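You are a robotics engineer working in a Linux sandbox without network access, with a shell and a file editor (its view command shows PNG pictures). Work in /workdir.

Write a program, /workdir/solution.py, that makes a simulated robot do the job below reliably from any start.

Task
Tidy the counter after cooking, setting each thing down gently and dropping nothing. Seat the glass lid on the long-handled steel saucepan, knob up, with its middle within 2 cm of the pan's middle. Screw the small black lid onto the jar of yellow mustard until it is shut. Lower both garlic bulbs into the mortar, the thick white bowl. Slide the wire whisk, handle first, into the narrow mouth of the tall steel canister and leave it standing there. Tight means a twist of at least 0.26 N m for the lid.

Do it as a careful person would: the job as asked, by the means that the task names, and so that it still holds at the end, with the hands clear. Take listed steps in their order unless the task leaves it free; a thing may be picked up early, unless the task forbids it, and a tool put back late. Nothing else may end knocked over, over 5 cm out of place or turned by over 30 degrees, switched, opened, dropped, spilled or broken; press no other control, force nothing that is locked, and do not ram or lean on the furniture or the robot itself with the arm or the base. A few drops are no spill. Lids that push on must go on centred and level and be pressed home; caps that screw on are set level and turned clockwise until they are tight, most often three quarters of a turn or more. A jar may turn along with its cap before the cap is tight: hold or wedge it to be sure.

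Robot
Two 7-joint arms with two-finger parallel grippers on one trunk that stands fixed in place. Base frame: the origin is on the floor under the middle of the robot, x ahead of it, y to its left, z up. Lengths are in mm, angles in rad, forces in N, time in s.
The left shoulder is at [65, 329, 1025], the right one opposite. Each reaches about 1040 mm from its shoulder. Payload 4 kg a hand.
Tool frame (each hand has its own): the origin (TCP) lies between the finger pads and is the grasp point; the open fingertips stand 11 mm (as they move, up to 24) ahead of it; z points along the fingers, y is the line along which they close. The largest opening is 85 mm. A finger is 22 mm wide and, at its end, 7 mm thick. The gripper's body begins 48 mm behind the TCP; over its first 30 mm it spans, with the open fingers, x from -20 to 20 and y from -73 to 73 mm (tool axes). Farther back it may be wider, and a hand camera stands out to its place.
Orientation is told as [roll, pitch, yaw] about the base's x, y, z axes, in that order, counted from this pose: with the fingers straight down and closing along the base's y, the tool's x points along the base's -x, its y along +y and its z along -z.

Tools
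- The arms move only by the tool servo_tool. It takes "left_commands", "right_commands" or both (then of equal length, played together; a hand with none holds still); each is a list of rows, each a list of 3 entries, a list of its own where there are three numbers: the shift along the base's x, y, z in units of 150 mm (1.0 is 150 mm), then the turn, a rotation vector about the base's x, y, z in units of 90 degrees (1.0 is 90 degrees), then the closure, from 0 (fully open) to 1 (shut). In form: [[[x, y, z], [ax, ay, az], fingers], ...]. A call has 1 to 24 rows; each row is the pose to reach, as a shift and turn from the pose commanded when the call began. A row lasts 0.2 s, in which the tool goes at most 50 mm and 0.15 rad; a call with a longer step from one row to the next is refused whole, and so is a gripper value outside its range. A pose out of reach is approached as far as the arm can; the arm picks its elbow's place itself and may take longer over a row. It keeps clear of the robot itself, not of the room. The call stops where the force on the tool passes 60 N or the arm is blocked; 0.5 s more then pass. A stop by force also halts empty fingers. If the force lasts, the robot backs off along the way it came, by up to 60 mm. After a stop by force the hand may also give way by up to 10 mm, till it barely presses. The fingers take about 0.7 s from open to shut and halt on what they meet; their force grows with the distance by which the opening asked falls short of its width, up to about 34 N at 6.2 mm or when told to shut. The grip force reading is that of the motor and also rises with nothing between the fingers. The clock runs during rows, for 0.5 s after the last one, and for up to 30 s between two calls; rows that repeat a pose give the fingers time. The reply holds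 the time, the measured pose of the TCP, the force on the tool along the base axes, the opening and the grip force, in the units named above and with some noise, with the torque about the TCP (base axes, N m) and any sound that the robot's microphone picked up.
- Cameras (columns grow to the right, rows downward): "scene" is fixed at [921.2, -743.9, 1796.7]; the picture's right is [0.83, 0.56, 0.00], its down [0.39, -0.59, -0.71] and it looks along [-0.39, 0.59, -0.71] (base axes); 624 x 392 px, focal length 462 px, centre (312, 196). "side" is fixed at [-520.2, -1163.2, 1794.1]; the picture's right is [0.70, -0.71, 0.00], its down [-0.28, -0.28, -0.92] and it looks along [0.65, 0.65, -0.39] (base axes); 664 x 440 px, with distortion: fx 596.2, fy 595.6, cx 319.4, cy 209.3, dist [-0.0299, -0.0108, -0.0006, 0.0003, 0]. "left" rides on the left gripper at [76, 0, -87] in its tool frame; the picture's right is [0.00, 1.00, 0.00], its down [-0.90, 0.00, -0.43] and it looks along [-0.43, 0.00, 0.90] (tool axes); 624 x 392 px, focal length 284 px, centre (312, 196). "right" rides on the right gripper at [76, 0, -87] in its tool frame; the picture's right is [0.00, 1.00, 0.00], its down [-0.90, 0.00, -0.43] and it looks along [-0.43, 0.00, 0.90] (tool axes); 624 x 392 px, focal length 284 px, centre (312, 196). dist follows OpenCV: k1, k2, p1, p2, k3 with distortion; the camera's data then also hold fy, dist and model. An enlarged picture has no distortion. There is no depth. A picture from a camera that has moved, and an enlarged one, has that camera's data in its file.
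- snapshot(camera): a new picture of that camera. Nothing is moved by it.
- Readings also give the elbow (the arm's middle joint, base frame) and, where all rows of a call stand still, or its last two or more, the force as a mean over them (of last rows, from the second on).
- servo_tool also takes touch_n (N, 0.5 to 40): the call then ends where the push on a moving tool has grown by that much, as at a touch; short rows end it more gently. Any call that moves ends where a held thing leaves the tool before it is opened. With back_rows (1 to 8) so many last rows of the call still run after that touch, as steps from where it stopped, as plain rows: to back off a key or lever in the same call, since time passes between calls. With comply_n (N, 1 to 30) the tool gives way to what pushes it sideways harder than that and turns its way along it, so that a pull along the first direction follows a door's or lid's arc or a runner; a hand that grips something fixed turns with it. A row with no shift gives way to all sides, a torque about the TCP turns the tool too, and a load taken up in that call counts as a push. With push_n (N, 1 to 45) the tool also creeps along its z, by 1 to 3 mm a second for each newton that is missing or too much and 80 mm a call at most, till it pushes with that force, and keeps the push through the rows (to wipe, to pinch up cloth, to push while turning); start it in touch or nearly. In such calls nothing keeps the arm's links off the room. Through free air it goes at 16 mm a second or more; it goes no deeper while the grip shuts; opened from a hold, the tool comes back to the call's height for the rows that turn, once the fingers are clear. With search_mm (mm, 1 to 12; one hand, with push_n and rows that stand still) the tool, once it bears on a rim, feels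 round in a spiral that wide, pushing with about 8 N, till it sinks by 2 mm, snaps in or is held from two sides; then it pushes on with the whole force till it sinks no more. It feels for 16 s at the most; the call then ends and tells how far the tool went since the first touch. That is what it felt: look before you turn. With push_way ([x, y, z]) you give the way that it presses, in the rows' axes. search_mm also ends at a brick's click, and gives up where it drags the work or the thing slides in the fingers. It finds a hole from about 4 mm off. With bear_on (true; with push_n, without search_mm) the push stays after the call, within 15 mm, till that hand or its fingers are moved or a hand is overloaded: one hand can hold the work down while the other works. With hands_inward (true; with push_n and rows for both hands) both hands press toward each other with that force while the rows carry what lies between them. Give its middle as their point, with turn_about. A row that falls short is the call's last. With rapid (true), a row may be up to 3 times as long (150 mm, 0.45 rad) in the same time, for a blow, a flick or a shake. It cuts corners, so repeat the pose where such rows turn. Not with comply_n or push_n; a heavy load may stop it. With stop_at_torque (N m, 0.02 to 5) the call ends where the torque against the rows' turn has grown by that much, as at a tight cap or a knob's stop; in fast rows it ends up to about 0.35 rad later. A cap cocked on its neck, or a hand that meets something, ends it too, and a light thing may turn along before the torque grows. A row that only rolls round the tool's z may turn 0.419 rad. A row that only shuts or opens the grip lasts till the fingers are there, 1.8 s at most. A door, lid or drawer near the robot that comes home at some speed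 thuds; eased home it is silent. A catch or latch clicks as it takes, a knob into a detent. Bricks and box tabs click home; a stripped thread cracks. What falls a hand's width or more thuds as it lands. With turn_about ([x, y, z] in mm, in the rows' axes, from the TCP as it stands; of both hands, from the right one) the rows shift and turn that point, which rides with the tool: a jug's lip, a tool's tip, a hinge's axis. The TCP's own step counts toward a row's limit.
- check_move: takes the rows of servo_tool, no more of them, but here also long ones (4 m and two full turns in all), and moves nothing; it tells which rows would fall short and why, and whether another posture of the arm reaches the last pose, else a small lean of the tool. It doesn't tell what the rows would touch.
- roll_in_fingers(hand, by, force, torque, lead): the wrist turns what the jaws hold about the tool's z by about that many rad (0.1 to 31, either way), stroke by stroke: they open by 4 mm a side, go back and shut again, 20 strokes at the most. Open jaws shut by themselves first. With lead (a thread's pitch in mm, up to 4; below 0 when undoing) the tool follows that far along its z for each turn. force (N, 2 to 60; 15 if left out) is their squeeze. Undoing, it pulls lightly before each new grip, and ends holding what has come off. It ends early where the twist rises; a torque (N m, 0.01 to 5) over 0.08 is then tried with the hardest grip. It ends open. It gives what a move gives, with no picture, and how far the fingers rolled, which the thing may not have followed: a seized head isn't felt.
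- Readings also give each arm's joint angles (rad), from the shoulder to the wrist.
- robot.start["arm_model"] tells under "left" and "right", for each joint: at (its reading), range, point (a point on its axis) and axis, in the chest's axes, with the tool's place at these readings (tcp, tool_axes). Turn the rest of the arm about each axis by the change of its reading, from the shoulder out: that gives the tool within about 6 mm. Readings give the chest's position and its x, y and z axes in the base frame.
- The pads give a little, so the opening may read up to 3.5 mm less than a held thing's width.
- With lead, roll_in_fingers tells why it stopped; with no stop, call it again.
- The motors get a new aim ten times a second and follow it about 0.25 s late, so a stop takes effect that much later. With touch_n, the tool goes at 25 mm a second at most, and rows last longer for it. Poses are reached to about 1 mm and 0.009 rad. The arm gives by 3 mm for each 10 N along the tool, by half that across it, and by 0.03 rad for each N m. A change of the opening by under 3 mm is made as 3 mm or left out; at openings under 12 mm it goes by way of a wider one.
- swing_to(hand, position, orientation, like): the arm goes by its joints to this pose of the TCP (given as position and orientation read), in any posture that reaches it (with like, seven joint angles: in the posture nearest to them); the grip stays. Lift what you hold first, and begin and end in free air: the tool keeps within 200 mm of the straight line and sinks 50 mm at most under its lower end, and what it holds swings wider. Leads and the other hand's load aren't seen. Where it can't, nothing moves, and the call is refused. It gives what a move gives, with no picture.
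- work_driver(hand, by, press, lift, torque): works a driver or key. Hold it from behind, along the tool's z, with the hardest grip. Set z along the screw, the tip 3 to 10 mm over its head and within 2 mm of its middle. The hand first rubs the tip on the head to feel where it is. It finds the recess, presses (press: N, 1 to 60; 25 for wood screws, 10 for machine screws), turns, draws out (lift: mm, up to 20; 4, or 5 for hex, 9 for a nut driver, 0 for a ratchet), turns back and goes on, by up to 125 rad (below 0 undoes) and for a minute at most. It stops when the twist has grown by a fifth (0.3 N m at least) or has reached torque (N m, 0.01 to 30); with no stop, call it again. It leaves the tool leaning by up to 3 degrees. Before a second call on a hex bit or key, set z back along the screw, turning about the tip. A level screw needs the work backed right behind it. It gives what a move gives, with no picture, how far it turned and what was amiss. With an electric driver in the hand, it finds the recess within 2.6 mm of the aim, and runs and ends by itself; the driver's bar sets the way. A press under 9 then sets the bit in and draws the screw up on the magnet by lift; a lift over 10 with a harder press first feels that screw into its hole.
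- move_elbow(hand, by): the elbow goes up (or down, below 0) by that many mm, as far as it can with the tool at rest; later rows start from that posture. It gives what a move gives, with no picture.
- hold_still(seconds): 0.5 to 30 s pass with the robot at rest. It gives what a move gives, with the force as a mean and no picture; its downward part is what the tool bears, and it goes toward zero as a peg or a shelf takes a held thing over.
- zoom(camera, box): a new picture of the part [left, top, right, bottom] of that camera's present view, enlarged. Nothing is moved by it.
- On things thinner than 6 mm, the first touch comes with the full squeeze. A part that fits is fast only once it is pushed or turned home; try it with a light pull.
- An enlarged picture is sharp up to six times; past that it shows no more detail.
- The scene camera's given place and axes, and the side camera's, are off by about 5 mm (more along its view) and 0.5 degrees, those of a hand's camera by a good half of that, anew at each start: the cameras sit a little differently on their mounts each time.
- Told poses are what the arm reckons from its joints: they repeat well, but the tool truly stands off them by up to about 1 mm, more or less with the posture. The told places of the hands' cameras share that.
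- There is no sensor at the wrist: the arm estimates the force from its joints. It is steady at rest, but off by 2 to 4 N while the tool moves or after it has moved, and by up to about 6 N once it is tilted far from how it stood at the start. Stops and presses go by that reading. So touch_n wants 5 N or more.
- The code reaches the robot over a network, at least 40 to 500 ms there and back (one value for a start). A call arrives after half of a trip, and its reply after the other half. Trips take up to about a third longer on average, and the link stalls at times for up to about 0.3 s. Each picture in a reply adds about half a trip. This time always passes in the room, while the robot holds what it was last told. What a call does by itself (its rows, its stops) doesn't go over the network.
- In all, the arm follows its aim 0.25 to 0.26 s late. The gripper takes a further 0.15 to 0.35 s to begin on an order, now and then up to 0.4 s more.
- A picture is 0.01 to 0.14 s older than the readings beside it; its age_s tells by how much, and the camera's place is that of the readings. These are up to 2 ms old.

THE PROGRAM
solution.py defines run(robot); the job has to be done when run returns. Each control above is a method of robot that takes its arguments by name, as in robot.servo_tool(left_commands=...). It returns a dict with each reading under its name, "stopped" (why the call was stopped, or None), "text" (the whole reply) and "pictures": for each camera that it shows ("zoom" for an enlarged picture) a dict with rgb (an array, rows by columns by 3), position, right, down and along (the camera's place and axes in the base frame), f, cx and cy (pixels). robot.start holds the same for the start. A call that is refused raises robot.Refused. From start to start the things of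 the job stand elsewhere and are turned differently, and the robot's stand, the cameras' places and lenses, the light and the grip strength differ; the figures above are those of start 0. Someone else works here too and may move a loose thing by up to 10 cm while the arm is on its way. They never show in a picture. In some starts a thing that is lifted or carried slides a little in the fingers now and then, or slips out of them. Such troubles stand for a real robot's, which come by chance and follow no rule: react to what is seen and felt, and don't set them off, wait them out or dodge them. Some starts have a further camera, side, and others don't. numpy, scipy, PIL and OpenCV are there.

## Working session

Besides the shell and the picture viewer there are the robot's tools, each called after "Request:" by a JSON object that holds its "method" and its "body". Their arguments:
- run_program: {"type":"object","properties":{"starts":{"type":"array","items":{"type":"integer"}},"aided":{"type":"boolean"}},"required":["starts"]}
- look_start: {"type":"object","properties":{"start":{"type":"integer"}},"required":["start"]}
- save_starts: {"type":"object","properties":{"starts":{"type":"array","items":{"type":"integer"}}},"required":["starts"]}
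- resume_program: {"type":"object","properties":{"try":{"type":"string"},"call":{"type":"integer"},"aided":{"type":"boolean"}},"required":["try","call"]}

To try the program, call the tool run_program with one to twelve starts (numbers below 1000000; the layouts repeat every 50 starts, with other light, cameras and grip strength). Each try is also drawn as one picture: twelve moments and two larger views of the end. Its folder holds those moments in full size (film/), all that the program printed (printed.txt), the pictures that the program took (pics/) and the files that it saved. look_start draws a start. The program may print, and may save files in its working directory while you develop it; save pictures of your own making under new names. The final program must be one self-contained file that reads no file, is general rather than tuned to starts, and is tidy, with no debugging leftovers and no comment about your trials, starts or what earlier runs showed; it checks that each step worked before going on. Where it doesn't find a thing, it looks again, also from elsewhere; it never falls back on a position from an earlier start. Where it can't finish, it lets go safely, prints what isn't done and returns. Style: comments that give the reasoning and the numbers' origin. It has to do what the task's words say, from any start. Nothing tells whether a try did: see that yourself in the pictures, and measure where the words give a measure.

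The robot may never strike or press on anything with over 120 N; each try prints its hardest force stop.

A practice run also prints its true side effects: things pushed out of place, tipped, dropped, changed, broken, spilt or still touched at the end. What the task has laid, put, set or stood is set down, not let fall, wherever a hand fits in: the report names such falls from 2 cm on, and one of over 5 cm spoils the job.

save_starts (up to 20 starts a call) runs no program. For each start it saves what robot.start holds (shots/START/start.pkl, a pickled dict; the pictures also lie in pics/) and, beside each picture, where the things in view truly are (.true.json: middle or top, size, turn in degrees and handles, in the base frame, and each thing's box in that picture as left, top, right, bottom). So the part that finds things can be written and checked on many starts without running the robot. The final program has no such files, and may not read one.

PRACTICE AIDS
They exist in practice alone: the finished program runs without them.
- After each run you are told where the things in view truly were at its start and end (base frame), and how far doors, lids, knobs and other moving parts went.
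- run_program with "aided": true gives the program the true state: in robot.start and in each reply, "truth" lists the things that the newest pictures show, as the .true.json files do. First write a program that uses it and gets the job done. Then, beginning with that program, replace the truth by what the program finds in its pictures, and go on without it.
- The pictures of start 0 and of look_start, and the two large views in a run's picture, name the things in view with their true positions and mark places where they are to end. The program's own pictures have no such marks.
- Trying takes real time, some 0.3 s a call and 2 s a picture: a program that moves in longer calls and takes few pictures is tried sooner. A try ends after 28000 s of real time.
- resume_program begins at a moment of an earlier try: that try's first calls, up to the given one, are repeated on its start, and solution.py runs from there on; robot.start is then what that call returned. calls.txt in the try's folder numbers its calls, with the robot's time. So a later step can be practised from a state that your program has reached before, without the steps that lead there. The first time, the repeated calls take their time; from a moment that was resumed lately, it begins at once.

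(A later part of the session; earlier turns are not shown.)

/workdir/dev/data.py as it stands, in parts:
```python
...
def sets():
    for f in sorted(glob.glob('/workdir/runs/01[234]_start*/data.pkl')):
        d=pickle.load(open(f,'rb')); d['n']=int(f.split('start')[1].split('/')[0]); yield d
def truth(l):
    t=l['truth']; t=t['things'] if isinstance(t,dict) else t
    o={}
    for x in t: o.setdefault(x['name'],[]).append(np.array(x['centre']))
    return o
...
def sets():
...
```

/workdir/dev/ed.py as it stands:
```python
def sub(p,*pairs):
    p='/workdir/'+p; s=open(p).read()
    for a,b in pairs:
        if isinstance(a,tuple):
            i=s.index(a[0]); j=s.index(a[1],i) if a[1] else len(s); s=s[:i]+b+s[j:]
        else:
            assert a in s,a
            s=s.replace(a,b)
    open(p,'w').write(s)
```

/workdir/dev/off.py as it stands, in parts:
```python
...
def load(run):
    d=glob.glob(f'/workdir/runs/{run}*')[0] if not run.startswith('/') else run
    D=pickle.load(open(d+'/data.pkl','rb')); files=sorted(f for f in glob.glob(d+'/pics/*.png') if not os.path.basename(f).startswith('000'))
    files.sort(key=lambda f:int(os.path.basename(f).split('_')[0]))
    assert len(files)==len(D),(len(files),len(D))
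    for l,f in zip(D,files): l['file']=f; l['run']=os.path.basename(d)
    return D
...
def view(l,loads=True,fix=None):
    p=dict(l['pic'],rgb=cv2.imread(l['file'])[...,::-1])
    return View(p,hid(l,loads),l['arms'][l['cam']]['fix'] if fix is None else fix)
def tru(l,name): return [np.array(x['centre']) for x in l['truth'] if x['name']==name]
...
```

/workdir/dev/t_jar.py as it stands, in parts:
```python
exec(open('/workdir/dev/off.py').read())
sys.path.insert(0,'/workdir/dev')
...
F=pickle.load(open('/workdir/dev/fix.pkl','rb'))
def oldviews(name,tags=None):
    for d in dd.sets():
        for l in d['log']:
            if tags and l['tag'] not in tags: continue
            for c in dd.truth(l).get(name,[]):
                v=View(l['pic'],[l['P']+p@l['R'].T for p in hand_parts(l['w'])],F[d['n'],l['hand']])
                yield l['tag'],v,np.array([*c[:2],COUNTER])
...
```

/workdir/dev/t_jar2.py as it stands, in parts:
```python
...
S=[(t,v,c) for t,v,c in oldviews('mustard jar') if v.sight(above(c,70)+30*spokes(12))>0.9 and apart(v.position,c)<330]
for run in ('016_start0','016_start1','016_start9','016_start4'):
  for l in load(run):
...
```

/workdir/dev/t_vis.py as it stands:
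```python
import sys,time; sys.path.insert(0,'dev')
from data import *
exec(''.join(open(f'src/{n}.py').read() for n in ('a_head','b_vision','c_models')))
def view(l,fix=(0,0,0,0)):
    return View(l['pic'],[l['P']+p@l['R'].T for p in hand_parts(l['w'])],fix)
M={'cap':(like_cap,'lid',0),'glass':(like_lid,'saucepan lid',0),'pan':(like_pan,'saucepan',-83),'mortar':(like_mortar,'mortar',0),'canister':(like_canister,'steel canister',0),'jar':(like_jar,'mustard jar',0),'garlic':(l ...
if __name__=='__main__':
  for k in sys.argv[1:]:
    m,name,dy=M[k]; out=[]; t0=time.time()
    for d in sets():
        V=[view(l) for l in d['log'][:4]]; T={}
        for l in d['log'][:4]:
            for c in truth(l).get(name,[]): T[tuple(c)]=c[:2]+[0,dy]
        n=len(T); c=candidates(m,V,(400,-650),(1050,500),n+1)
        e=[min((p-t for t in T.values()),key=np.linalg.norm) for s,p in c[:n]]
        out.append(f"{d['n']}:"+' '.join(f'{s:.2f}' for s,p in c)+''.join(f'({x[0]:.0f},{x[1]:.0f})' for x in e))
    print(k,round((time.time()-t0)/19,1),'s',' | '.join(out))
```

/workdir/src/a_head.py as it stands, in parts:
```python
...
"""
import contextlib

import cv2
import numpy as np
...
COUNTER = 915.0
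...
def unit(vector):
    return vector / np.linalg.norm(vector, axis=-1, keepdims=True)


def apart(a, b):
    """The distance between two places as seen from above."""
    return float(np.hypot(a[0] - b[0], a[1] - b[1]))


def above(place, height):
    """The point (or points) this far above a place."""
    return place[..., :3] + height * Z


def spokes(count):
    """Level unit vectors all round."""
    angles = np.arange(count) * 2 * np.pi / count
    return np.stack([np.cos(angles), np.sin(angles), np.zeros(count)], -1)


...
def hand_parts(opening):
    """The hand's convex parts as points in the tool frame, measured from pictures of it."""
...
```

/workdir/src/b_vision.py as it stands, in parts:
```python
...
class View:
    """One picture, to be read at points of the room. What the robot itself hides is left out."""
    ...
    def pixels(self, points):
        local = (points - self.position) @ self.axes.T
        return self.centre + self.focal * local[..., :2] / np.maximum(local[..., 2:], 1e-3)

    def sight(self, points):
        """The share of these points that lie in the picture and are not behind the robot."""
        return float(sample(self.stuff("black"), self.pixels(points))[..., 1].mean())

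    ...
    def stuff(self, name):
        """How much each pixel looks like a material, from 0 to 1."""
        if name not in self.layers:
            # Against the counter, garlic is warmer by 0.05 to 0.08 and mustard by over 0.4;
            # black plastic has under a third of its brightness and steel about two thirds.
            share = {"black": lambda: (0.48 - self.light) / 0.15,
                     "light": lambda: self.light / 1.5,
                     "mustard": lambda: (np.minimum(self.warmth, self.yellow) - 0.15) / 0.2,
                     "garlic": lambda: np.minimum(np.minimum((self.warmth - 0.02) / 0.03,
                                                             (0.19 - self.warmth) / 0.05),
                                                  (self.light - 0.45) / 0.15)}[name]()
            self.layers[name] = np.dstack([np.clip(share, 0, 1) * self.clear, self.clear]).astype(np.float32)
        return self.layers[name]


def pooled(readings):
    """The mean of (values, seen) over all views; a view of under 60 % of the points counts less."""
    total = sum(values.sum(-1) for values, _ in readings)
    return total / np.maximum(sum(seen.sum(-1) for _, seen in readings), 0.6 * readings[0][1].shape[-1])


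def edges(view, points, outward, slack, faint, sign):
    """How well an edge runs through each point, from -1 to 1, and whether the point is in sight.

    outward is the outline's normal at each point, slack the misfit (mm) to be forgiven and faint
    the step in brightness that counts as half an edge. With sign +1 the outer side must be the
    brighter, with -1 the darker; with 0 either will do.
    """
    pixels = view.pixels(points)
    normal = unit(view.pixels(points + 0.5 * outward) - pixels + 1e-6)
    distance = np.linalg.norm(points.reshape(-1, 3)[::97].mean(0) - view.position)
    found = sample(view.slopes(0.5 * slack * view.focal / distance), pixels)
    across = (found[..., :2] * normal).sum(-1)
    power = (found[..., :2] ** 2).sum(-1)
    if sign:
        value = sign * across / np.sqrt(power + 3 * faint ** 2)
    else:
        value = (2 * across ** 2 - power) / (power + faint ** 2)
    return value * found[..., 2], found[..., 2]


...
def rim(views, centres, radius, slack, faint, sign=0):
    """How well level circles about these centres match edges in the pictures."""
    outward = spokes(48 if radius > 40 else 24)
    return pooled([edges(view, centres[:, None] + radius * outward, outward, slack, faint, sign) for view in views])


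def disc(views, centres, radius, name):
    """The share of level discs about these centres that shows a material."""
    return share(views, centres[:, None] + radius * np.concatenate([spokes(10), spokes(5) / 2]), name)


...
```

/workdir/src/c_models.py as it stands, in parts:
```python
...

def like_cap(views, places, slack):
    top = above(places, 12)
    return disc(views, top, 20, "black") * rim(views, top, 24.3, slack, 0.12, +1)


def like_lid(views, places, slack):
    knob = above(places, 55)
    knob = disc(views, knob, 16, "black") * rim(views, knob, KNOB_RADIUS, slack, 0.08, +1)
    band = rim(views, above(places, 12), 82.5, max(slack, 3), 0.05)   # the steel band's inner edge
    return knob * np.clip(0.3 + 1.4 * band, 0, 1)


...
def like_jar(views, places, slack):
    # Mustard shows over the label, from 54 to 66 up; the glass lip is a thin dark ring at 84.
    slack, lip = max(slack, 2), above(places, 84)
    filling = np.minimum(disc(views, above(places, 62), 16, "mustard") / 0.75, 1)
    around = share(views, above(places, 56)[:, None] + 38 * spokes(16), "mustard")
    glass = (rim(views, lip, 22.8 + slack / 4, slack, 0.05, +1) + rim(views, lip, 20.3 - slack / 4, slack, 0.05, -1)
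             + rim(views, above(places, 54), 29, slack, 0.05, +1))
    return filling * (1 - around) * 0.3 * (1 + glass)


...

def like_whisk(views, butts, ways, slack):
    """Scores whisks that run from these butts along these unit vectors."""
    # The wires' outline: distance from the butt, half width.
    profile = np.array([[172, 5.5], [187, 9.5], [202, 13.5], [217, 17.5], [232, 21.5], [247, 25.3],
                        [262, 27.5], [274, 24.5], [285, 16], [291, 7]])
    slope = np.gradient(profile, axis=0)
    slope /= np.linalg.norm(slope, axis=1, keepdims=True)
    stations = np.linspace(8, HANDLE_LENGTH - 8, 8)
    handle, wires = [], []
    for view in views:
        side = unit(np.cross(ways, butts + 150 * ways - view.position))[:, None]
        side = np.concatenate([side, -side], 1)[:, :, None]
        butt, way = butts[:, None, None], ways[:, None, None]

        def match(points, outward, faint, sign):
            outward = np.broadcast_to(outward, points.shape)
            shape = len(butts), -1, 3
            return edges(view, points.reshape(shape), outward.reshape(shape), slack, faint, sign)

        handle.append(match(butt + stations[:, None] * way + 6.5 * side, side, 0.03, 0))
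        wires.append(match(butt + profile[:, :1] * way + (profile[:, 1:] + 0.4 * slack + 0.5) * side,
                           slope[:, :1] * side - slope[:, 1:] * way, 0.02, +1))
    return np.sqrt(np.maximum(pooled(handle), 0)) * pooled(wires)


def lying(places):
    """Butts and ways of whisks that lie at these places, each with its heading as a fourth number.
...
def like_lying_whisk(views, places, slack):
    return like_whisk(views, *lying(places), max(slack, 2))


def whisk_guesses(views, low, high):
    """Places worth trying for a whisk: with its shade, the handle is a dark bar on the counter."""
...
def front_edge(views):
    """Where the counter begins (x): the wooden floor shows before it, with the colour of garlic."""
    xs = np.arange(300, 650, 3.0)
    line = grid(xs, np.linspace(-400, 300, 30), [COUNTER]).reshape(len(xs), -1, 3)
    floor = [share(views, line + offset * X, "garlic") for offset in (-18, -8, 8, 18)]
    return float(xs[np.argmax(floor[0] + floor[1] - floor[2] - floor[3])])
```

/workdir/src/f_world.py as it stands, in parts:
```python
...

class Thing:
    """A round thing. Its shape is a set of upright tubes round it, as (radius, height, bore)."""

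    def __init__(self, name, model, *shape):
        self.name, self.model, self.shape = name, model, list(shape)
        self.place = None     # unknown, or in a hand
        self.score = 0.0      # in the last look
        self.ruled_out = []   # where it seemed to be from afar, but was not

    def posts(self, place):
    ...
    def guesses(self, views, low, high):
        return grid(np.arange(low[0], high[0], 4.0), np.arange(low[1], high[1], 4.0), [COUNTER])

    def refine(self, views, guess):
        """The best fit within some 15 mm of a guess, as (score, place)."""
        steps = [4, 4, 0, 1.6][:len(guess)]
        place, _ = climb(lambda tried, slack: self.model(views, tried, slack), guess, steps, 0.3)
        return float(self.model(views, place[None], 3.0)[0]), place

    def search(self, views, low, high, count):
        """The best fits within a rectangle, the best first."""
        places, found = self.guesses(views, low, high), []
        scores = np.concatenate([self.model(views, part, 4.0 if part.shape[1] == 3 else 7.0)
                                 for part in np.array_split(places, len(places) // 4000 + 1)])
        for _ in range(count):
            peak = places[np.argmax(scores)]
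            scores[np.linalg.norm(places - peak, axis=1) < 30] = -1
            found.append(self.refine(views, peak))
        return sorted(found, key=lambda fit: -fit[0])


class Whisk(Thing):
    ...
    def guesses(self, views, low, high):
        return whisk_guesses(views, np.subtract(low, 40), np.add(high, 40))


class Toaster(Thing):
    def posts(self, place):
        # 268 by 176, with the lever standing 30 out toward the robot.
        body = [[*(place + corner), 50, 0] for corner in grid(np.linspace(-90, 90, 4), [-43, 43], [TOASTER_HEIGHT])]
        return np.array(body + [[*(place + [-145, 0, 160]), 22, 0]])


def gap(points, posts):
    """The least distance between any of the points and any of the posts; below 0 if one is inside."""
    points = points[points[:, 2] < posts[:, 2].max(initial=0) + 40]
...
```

View /tmp/m1.png

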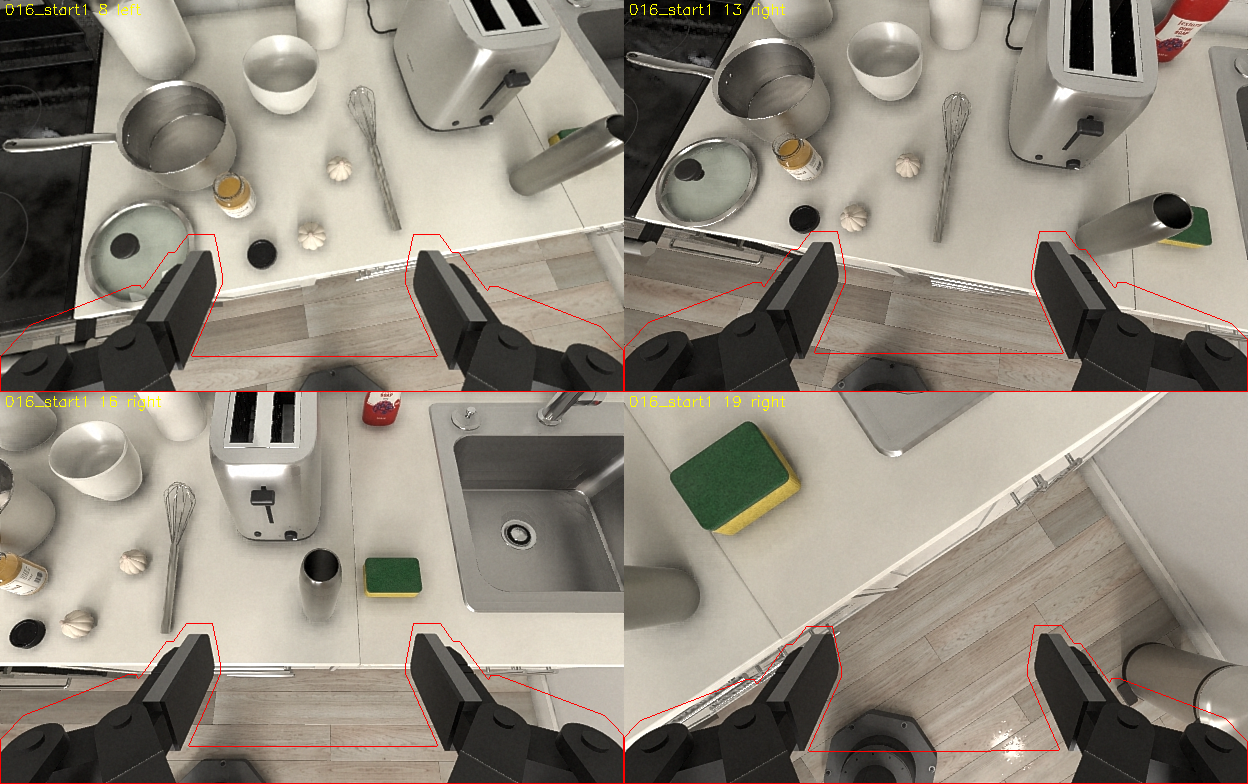

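```bash
cd /workdir; cat > /tmp/a.py <<'E'
exec(open('dev/off.py').read())
import time
for run in ('016_start1','016_start0','016_start4','016_start9'):
    D=load(run); fx={a:D[-1]['arms'][a]['fix'] for a in ('left','right')}
    ls=[l for l in D if l['where'].endswith('survey>pictures')]
    for k in range(0,len(ls),4):
        V=[view(l,fix=fx[l['cam']]) for l in ls[k:k+4]]
        t=[tru(l,'whisk') for l in ls[k:k+4] if tru(l,'whisk')]
        if not t: continue
        t=t[0][0]; W=Whisk('w',like_lying_whisk); p=np.array([t[0],t[1],COUNTER,0]); edge=front_edge(V)
        t0=time.time(); G=W.guesses(V,(edge-15,-650),(edge+440,520)); t1=time.time()
        d=np.hypot(*(G[:,:2]-t[:2]).T)+2*abs(G[:,3]); sc=W.model(V,G,7.0); i=np.argmin(d)
        print(run,k,np.round(W.refine(V,p)[0],2),[round(W.refine([v],p)[0],2) for v in V],'nearest guess',np.round(G[i]-p),round(sc[i],2),'rank',(sc>sc[i]).sum(),len(G),round(t1-t0,1),[(round(s,2),list(np.round(q[[0,1,3]]).astype(int))) for s,q in W.search(V,(edge-15,-650),(edge+440,520),3)].__repr__().replace('np.int64',''))
E
python3 /tmp/a.py
```

```text
016_start1 0 0.37 [0.91, 0.87, 0.82, 0.89] nearest guess [-65.  68.   0. -60.] -0.0 rank 3170 3456 0.5 [(0.48, [(530), (-640), (-97)]), (0.37, [(541), (234), (-103)]), (0.32, [(507), (504), (99)])]
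016_start1 4 0.45 [0.93, 0.89, 0.9, 0.92] nearest guess [ 4. -6.  0. -5.] 0.09 rank 180 3456 0.5 [(0.29, [(518), (436), (-86)]), (0.28, [(883), (-219), (-176)]), (0.25, [(512), (407), (-85)])]
016_start0 0 0.64 [0.88, 0.87, 0.9, 0.89] nearest guess [-4.  3.  0.  0.] 0.57 rank 2 3456 0.5 [(0.64, [(700), (-174), (3)]), (0.51, [(689), (-172), (3)]), (0.4, [(482), (359), (101)])]
016_start0 4 0.62 [0.85, 0.92, 0.87, 0.85] nearest guess [ 3. -2.  0.  0.] 0.43 rank 1 3456 0.6 [(0.61, [(698), (-173), (3)]), (0.43, [(525), (167), (-75)]), (0.42, [(681), (-174), (2)])]
016_start0 8 0.6 [0.91, 0.83, 0.85, 0.84] nearest guess [-0. -7.  0. -5.] 0.13 rank 66 3456 0.5 [(0.35, [(643), (-175), (175)]), (0.34, [(666), (-175), (-1)]), (0.31, [(913), (241), (-48)])]
016_start0 12 0.64 [0.91, 0.9, 0.9, 0.87] nearest guess [-4.  3.  0.  0.] 0.59 rank 1 3456 0.6 [(0.64, [(699), (-173), (2)]), (0.48, [(685), (-173), (3)]), (0.3, [(467), (383), (-87)])]
016_start4 0 0.62 [0.9, 0.91, 0.76, 0.74] nearest guess [ 1. -2.  0.  0.] 0.51 rank 1 3456 0.6 [(0.62, [(702), (-73), (2)]), (0.48, [(687), (-73), (2)]), (0.42, [(916), (310), (-128)])]
016_start9 0 0.71 [0.87, 0.87, 0.84, 0.74] nearest guess [-47. -21.   0. -20.] -0.38 rank 3455 3456 0.6 [(0.44, [(447), (293), (-102)]), (0.4, [(484), (264), (-79)]), (0.34, [(587), (419), (-61)])]
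016_start9 4 0.73 [0.83, 0.71, 0.87, 0.65] nearest guess [-27. -14.   0. -10.] -0.19 rank 3443 3456 0.6 [(0.4, [(769), (-167), (-181)]), (0.3, [(815), (-167), (-4)]), (0.28, [(855), (-169), (1)])]
016_start9 8 0.7 [0.84, 0.83, 0.87, 0.76] nearest guess [-6. 11.  0. 10.] -0.04 rank 3263 3456 0.6 [(0.28, [(441), (334), (-99)]), (0.25, [(557), (-557), (64)]), (0.22, [(772), (164), (78)])]
016_start9 12 0.68 [0.83, 0.88, 0.83, 0.72] nearest guess [-86. -39.   0. -40.] 0.02 rank 185 3456 0.6 [(0.26, [(638), (-589), (-10)]), (0.15, [(844), (-351), (168)]), (0.15, [(808), (-348), (168)])]
```

```bash
cd /workdir; cat > /tmp/a.py <<'E'
exec(open('dev/off.py').read())
import time
W=Whisk('w',like_lying_whisk)
def one(tag,V,t,edge):
    out=[]; t0=time.time()
    for v in V:
        f=W.search([v],(edge-15,-650),(edge+440,520),3)
        good=[s for s,q in f if apart(q,t)<12 and abs(q[3])<6]; bad=[s for s,q in f if apart(q,t)>40 or abs(q[3])>20]
        out.append(f'{max(good,default=0):.2f}/{max(bad,default=0):.2f}')
    print(tag,out,round(time.time()-t0,1))
for run in ('016_start1','016_start0','016_start4','016_start9'):
    D=load(run); fx={a:D[-1]['arms'][a]['fix'] for a in ('left','right')}
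    ls=[l for l in D if l['where'].endswith('survey>pictures')]
    for k in range(0,min(len(ls),8),4):
        V=[view(l,fix=fx[l['cam']]) for l in ls[k:k+4]]
        t=[tru(l,'whisk') for l in ls[k:k+4] if tru(l,'whisk')]
        if t: one(run,V,t[0][0],front_edge(V))
E
python3 /tmp/a.py; cat dev/t_sur.py; cat dev/data.py
```

```text
016_start1 ['0.91/0.43', '0.87/0.56', '0.00/0.43', '0.89/0.63'] 0.9
016_start1 ['0.00/0.54', '0.00/0.63', '0.90/0.53', '0.92/0.66'] 0.9
016_start0 ['0.88/0.55', '0.87/0.65', '0.90/0.57', '0.89/0.64'] 0.9
016_start0 ['0.00/0.49', '0.92/0.64', '0.87/0.48', '0.85/0.71'] 0.9
016_start4 ['0.90/0.45', '0.91/0.59', '0.76/0.57', '0.74/0.72'] 0.9
016_start9 ['0.00/0.63', '0.87/0.69', '0.83/0.44', '0.74/0.55'] 0.9
016_start9 ['0.00/0.75', '0.65/0.68', '0.87/0.56', '0.00/0.59'] 0.9
import sys; sys.path.insert(0,'dev')
from t_vis import *
F=pickle.load(open('dev/fix.pkl','rb'))
D=list(sets()); VV=[[view(l,F[d['n'],l['hand']]) for l in d['log'][:4]] for d in D]
for k in sys.argv[1:]:
    m,name,dy=M[k]; E=[];S=[];FP=[]
    for d,V in zip(D,VV):
        T={}
        for l in d['log'][:4]:
            for c in truth(l).get(name,[]): T[tuple(c)]=c[:2]+[0,dy]
        n=len(T); c=candidates(m,V,(420,-650),(1050,500),n+1)
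        if not n: continue
        E+=[min((p-t for t in T.values()),key=np.linalg.norm) for s,p in c[:n]]; S+=[s for s,p in c[:n]]
        near=min(d['T'],key=lambda x:apart(x['centre'],c[n][1]))
        FP.append((round(c[n][0],2),round(c[n-1][0],2),d['n'],c[n][1].round().tolist(),near['name'],round(apart(near['centre'],c[n][1]))))
    E=np.array(E); print(k,'err',E.mean(0).round(1),E.std(0).round(1),np.abs(E).max(0).round(1),'scores',np.sort(S)[[0,1,2,len(S)//2]].round(2)); print('    ',sorted(FP)[::-1][:4])
import pickle,glob,numpy as np
def sets():
    for f in sorted(glob.glob('/workdir/runs/01[234]_start*/data.pkl')):
        d=pickle.load(open(f,'rb')); d['n']=int(f.split('start')[1].split('/')[0]); yield d
def truth(l):
    t=l['truth']; t=t['things'] if isinstance(t,dict) else t
    o={}
    for x in t: o.setdefault(x['name'],[]).append(np.array(x['centre']))
    return o
_sets=sets
def sets():
    from scipy.spatial.transform import Rotation
    for d in _sets():
        for h in ('left','right'):
            L=[l for l in d['log'] if l['hand']==h]
            A=lambda p:np.array([p['right'],p['down'],p['along']])
            t=np.median([(l['pic']['position']-l['P'])@l['R'] for l in L],0)
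            C=Rotation.from_matrix([A(l['pic'])@l['R'] for l in L]).mean().as_matrix()
            for l in L:
                l['R']=A(l['pic']).T@C; l['P']=l['pic']['position']-l['R']@t
        yield d
```

```bash
cd /workdir; python3 - <<'E'
exec(open('dev/ed.py').read())
sub('src/f_world.py',('''        return whisk_guesses(views, np.subtract(low, 40), np.add(high, 40))
''','''        return whisk_guesses(views, np.subtract(low, 40), np.add(high, 40))

    # Views from afar disagree by more than a wire is thick, so each is fitted by itself.

    def refine(self, views, guess):
        fits = best_first(Thing.refine(self, [view], guess) for view in views)[:3]
        return float(np.mean([score for score, _ in fits])), fits[0][1]

    def search(self, views, low, high, count):
        return best_first(self.refine(views, place) for view in views
                          for _, place in Thing.search(self, [view], low, high, 3))[:count]
'''),('''        return sorted(found, key=lambda fit: -fit[0])
''','''        return best_first(found)
'''),('''class Thing:
''','''def best_first(fits):
    return sorted(fits, key=lambda fit: -fit[0])


class Thing:
'''))
sub('src/b_vision.py',('''(np.minimum(self.warmth, self.yellow) - 0.15) / 0.2''','''(np.minimum(self.warmth, self.yellow) - 0.12) / 0.13'''),('mustard by over 0.4','mustard by over 0.25'))
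sub('src/c_models.py',('above(places, 62), 16, "mustard"','above(places, 58), 20, "mustard"'),('0.3 * (1 + glass)','(0.42 + 0.26 * glass)'))
E
cat > dev/t_sur2.py <<'E'
exec(open('/workdir/dev/t_jar.py').read().split("if __name__")[0])
import time
def surveys():
    for d in dd.sets():
        V=[View(l['pic'],[l['P']+p@l['R'].T for p in hand_parts(l['w'])],F[d['n'],l['hand']]) for l in d['log'][:4]]
        T={}
        for l in d['log'][:4]:
            for k,cs in dd.truth(l).items():
                for c in cs: T.setdefault(k,set()).add(tuple(c))
        yield d['n'],V,T
    for run in sorted(glob.glob('/workdir/runs/0[12][5-9]_start*')):
        D=load(run); fx={a:D[-1]['arms'][a]['fix'] for a in ('left','right')}
        ls=[l for l in D if l['where'].endswith('survey>pictures')][:4]; T={}
        for l in ls:
            for x in l['truth']: T.setdefault(x['name'],set()).add(tuple(x['centre']))
        yield run[-10:],[view(l,fix=fx[l['cam']]) for l in ls],T
TH={'whisk':Whisk('w',like_lying_whisk),'mustard jar':Thing('j',like_jar)}
if __name__=='__main__':
    R={k:[] for k in TH}
    for n,V,T in surveys():
        edge=front_edge(V)
        for k,th in TH.items():
            t=np.array(list(T[k])[0]); f=th.search(V,(edge-15,-650),(edge+440,520),6)
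            good=[s for s,q in f if apart(q,t)<12]; bad=[(round(s,2),q.round().tolist()) for s,q in f if apart(q,t)>30]
            R[k].append((round(max(good,default=0),2),max(bad,default=(0,)),n))
    for k in R: print(k,sorted(R[k])[:4],sorted(R[k],key=lambda r:-r[1][0])[:3])
E
time python3 dev/t_sur2.py
```

```text
Traceback (most recent call last):
  File "/workdir/dev/t_sur2.py", line 26, in <module>
    for k in R: print(k,sorted(R[k])[:4],sorted(R[k],key=lambda r:-r[1][0])[:3])
                        ~~~~~~^^^^^^
TypeError: '<' not supported between instances of 'str' and 'int'

real	1m13.120s
user	1m12.940s
sys	0m0.204s
```

```bash
cd /workdir; sed -i 's/sorted(R\[k\])\[:4\]/sorted(R[k],key=lambda r:r[0])[:4]/' dev/t_sur2.py; time python3 dev/t_sur2.py
```

```text
whisk [(0.83, (0,), 61), (0.83, (0.53, [969.0, -173.0, 915.0, 0.0]), 67), (0.84, (0,), 68), (0.85, (0,), 63)] [(0.91, (0.68, [668.0, -133.0, 915.0, 3.0]), 65), (0.86, (0.65, [770.0, -165.0, 915.0, 175.0]), '016_start9'), (0.89, (0.63, [720.0, -140.0, 915.0, 5.0]), '016_start1')]
mustard jar [(0.67, (0.21, [592.0, -434.0, 915.0]), 66), (0.77, (0.12, [659.0, -488.0, 915.0]), '016_start1'), (0.79, (0.14, [692.0, -434.0, 915.0]), 60), (0.81, (0.22, [678.0, -435.0, 915.0]), 58)] [(0.91, (0.25, [640.0, -486.0, 915.0]), 64), (0.85, (0.23, [643.0, -480.0, 915.0]), 52), (0.91, (0.22, [598.0, -435.0, 915.0]), 55)]
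real	1m11.518s
user	1m11.472s
sys	0m0.220s
```

```bash
cd /workdir; python3 - <<'E'
exec(open('dev/ed.py').read())
sub('src/a_head.py',('import contextlib\n','import contextlib\nimport copy\n'))
sub('src/b_vision.py',
('''        local = (points - self.position) @ self.axes.T
        return self.centre + self.focal * local[..., :2] / np.maximum(local[..., 2:], 1e-3)
''','''        local = (points - self.position[..., None, :]) @ np.swapaxes(self.axes, -1, -2)
        return self.centre + self.focal * local[..., :2] / np.maximum(local[..., 2:], 1e-3)

    def upright(self, feet, axes):
        """The view as from each of many leaning things: one of them stands upright at the origin."""
        across = unit(np.cross(axes, X))
        frames = np.stack([np.cross(across, axes), across, axes], -1)
        view = copy.copy(self)
        view.position, view.axes = ((self.position - feet)[:, None] @ frames)[:, 0], self.axes @ frames
        return view
'''),
('''    distance = np.linalg.norm(points.reshape(-1, 3)[::97].mean(0) - view.position)
''','''    distance = np.median(np.linalg.norm(points[:, 0] - view.position, axis=-1))
'''),
('''def disc(views''','''def drum(views, places, radius, height, slack, faint):
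    """How well the outline of a dark, flat cylinder matches: the lower rim near, the upper one far."""
    outward, readings = spokes(32), []
    for view in views:
        far = ((view.position - places)[:, None] * outward).sum(-1, keepdims=True) < radius
        readings.append(edges(view, places[:, None] + far * height * Z + radius * outward, outward, slack, faint, +1))
    return pooled(readings)


def disc(views'''))
sub('src/c_models.py',
(('def like_cap','def like_lid'),'''def like_cap(views, places, slack):
    return disc(views, above(places, 12), 20, "black") * drum(views, places, 25, 12, slack, 0.12)


def like_band(views, places, slack):
    # The glass lid's steel band, which is all that shows of it while the fingers hide the knob.
    return (rim(views, above(places, 12), 82.5, slack, 0.05) + rim(views, above(places, 9), 90, slack, 0.05)) / 2


'''),
('def like_whisk(views, butts, ways, slack):\n    """Scores whisks that run from these butts along these unit vectors."""',
 'def like_whisk(views, butts, slack, ways=Z, handle_shows=True):\n    """Scores whisks that run from these butts along these unit vectors."""\n    ways = np.broadcast_to(ways, butts.shape)'),
('    return np.sqrt(np.maximum(pooled(handle), 0)) * pooled(wires)','    return pooled(wires) * (np.sqrt(np.maximum(pooled(handle), 0)) if handle_shows else 1)'),
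('    return like_whisk(views, *lying(places), max(slack, 2))','    butts, ways = lying(places)\n    return like_whisk(views, butts, max(slack, 2), ways)'))
E
cat > /tmp/a.py <<'E'
exec(open('/workdir/dev/t_jar.py').read().split("if __name__")[0])
def old_cap(views, places, slack):
    top = above(places, 12)
    return disc(views, top, 20, "black") * rim(views, top, 24.3, slack, 0.12, +1)
S=[(t,v,c) for t,v,c in oldviews('lid') if v.sight(above(c,10)+30*spokes(12))>0.9 and apart(v.position,c)<330]
N=[]
for run in ('016_start0','016_start1','016_start9','016_start4'):
  for l in load(run):
    for t in tru(l,'lid'):
        c=t-[0,0,7]; v=view(l,loads=False)
        if v.sight(above(c,10)+20*spokes(12))>0.7 and np.linalg.norm(v.position-c)<200 and [x for x in l['truth'] if x['name']=='lid'][0]['tilt']<3: N.append((run[-1]+' '+str(l['n'])+l['cam'],v,c))
print([x for x in l['truth'] if x['name']=='lid'])
def mk(r,h): return lambda views,places,slack: disc(views, above(places, 12), 20, "black") * drum(views, places, r, h, slack, 0.12)
for name,m in (('old',old_cap),('25/12',mk(25,12)),('25.5/12',mk(25.5,12)),('25.3/13',mk(25.3,13))):
    R=[Thing('j',m).refine([v],c+[3,-3,0]) for t,v,c in S]; sc=np.array([r[0] for r in R]); e=np.array([apart(r[1],s[2]) for r,s in zip(R,S)])
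    print(name,len(S),np.percentile(sc,[0,5,50]).round(2),np.percentile(e,[50,95]).round(1))
    print('   ',' | '.join(f'{t} {s:.2f} {(q-c)[0]:.1f} {(q-c)[1]:.1f}' for t,v,c in N for s,q in [Thing('j',m).refine([v],c+[3,-3,0])]))
E
python3 /tmp/a.py
```

```text
[{'name': 'lid', 'centre': [550.0, 160.0, 921.0], 'size': [51.0, 51.0, 13.0], 'yaw': -90.0, 'tilt': 0, 'foot_top_z': [915.0, 928.0]}]
old 103 [0.64 0.71 0.82] [1.3 3.5]
    0 96left 0.82 -0.8 0.8 | 1 60left 0.78 -1.2 1.0 | 1 91right 0.62 -1.2 -0.5 | 1 95right 0.59 -1.2 -0.8 | 9 100left 0.79 -0.5 0.5 | 9 156left 0.81 -1.0 -0.2
25/12 103 [0.78 0.81 0.9 ] [1.2 2.7]
    0 96left 0.84 -0.5 0.8 | 1 60left 0.82 -1.0 1.0 | 1 91right 0.85 -0.5 -0.2 | 1 95right 0.83 -0.2 -0.2 | 9 100left 0.82 -0.5 0.8 | 9 156left 0.84 -0.5 0.2
25.5/12 103 [0.77 0.8  0.87] [1.3 3. ]
    0 96left 0.84 -0.5 0.8 | 1 60left 0.84 1.0 1.2 | 1 91right 0.83 -0.5 0.2 | 1 95right 0.82 -0.2 0.2 | 9 100left 0.85 1.0 0.2 | 9 156left 0.83 -0.8 0.0
25.3/13 103 [0.78 0.8  0.86] [1.4 3.1]
    0 96left 0.83 -0.2 0.5 | 1 60left 0.83 1.0 0.8 | 1 91right 0.64 -2.0 -2.2 | 1 95right 0.62 -1.8 -2.2 | 9 100left 0.86 1.0 0.0 | 9 156left 0.85 -0.2 0.2
```

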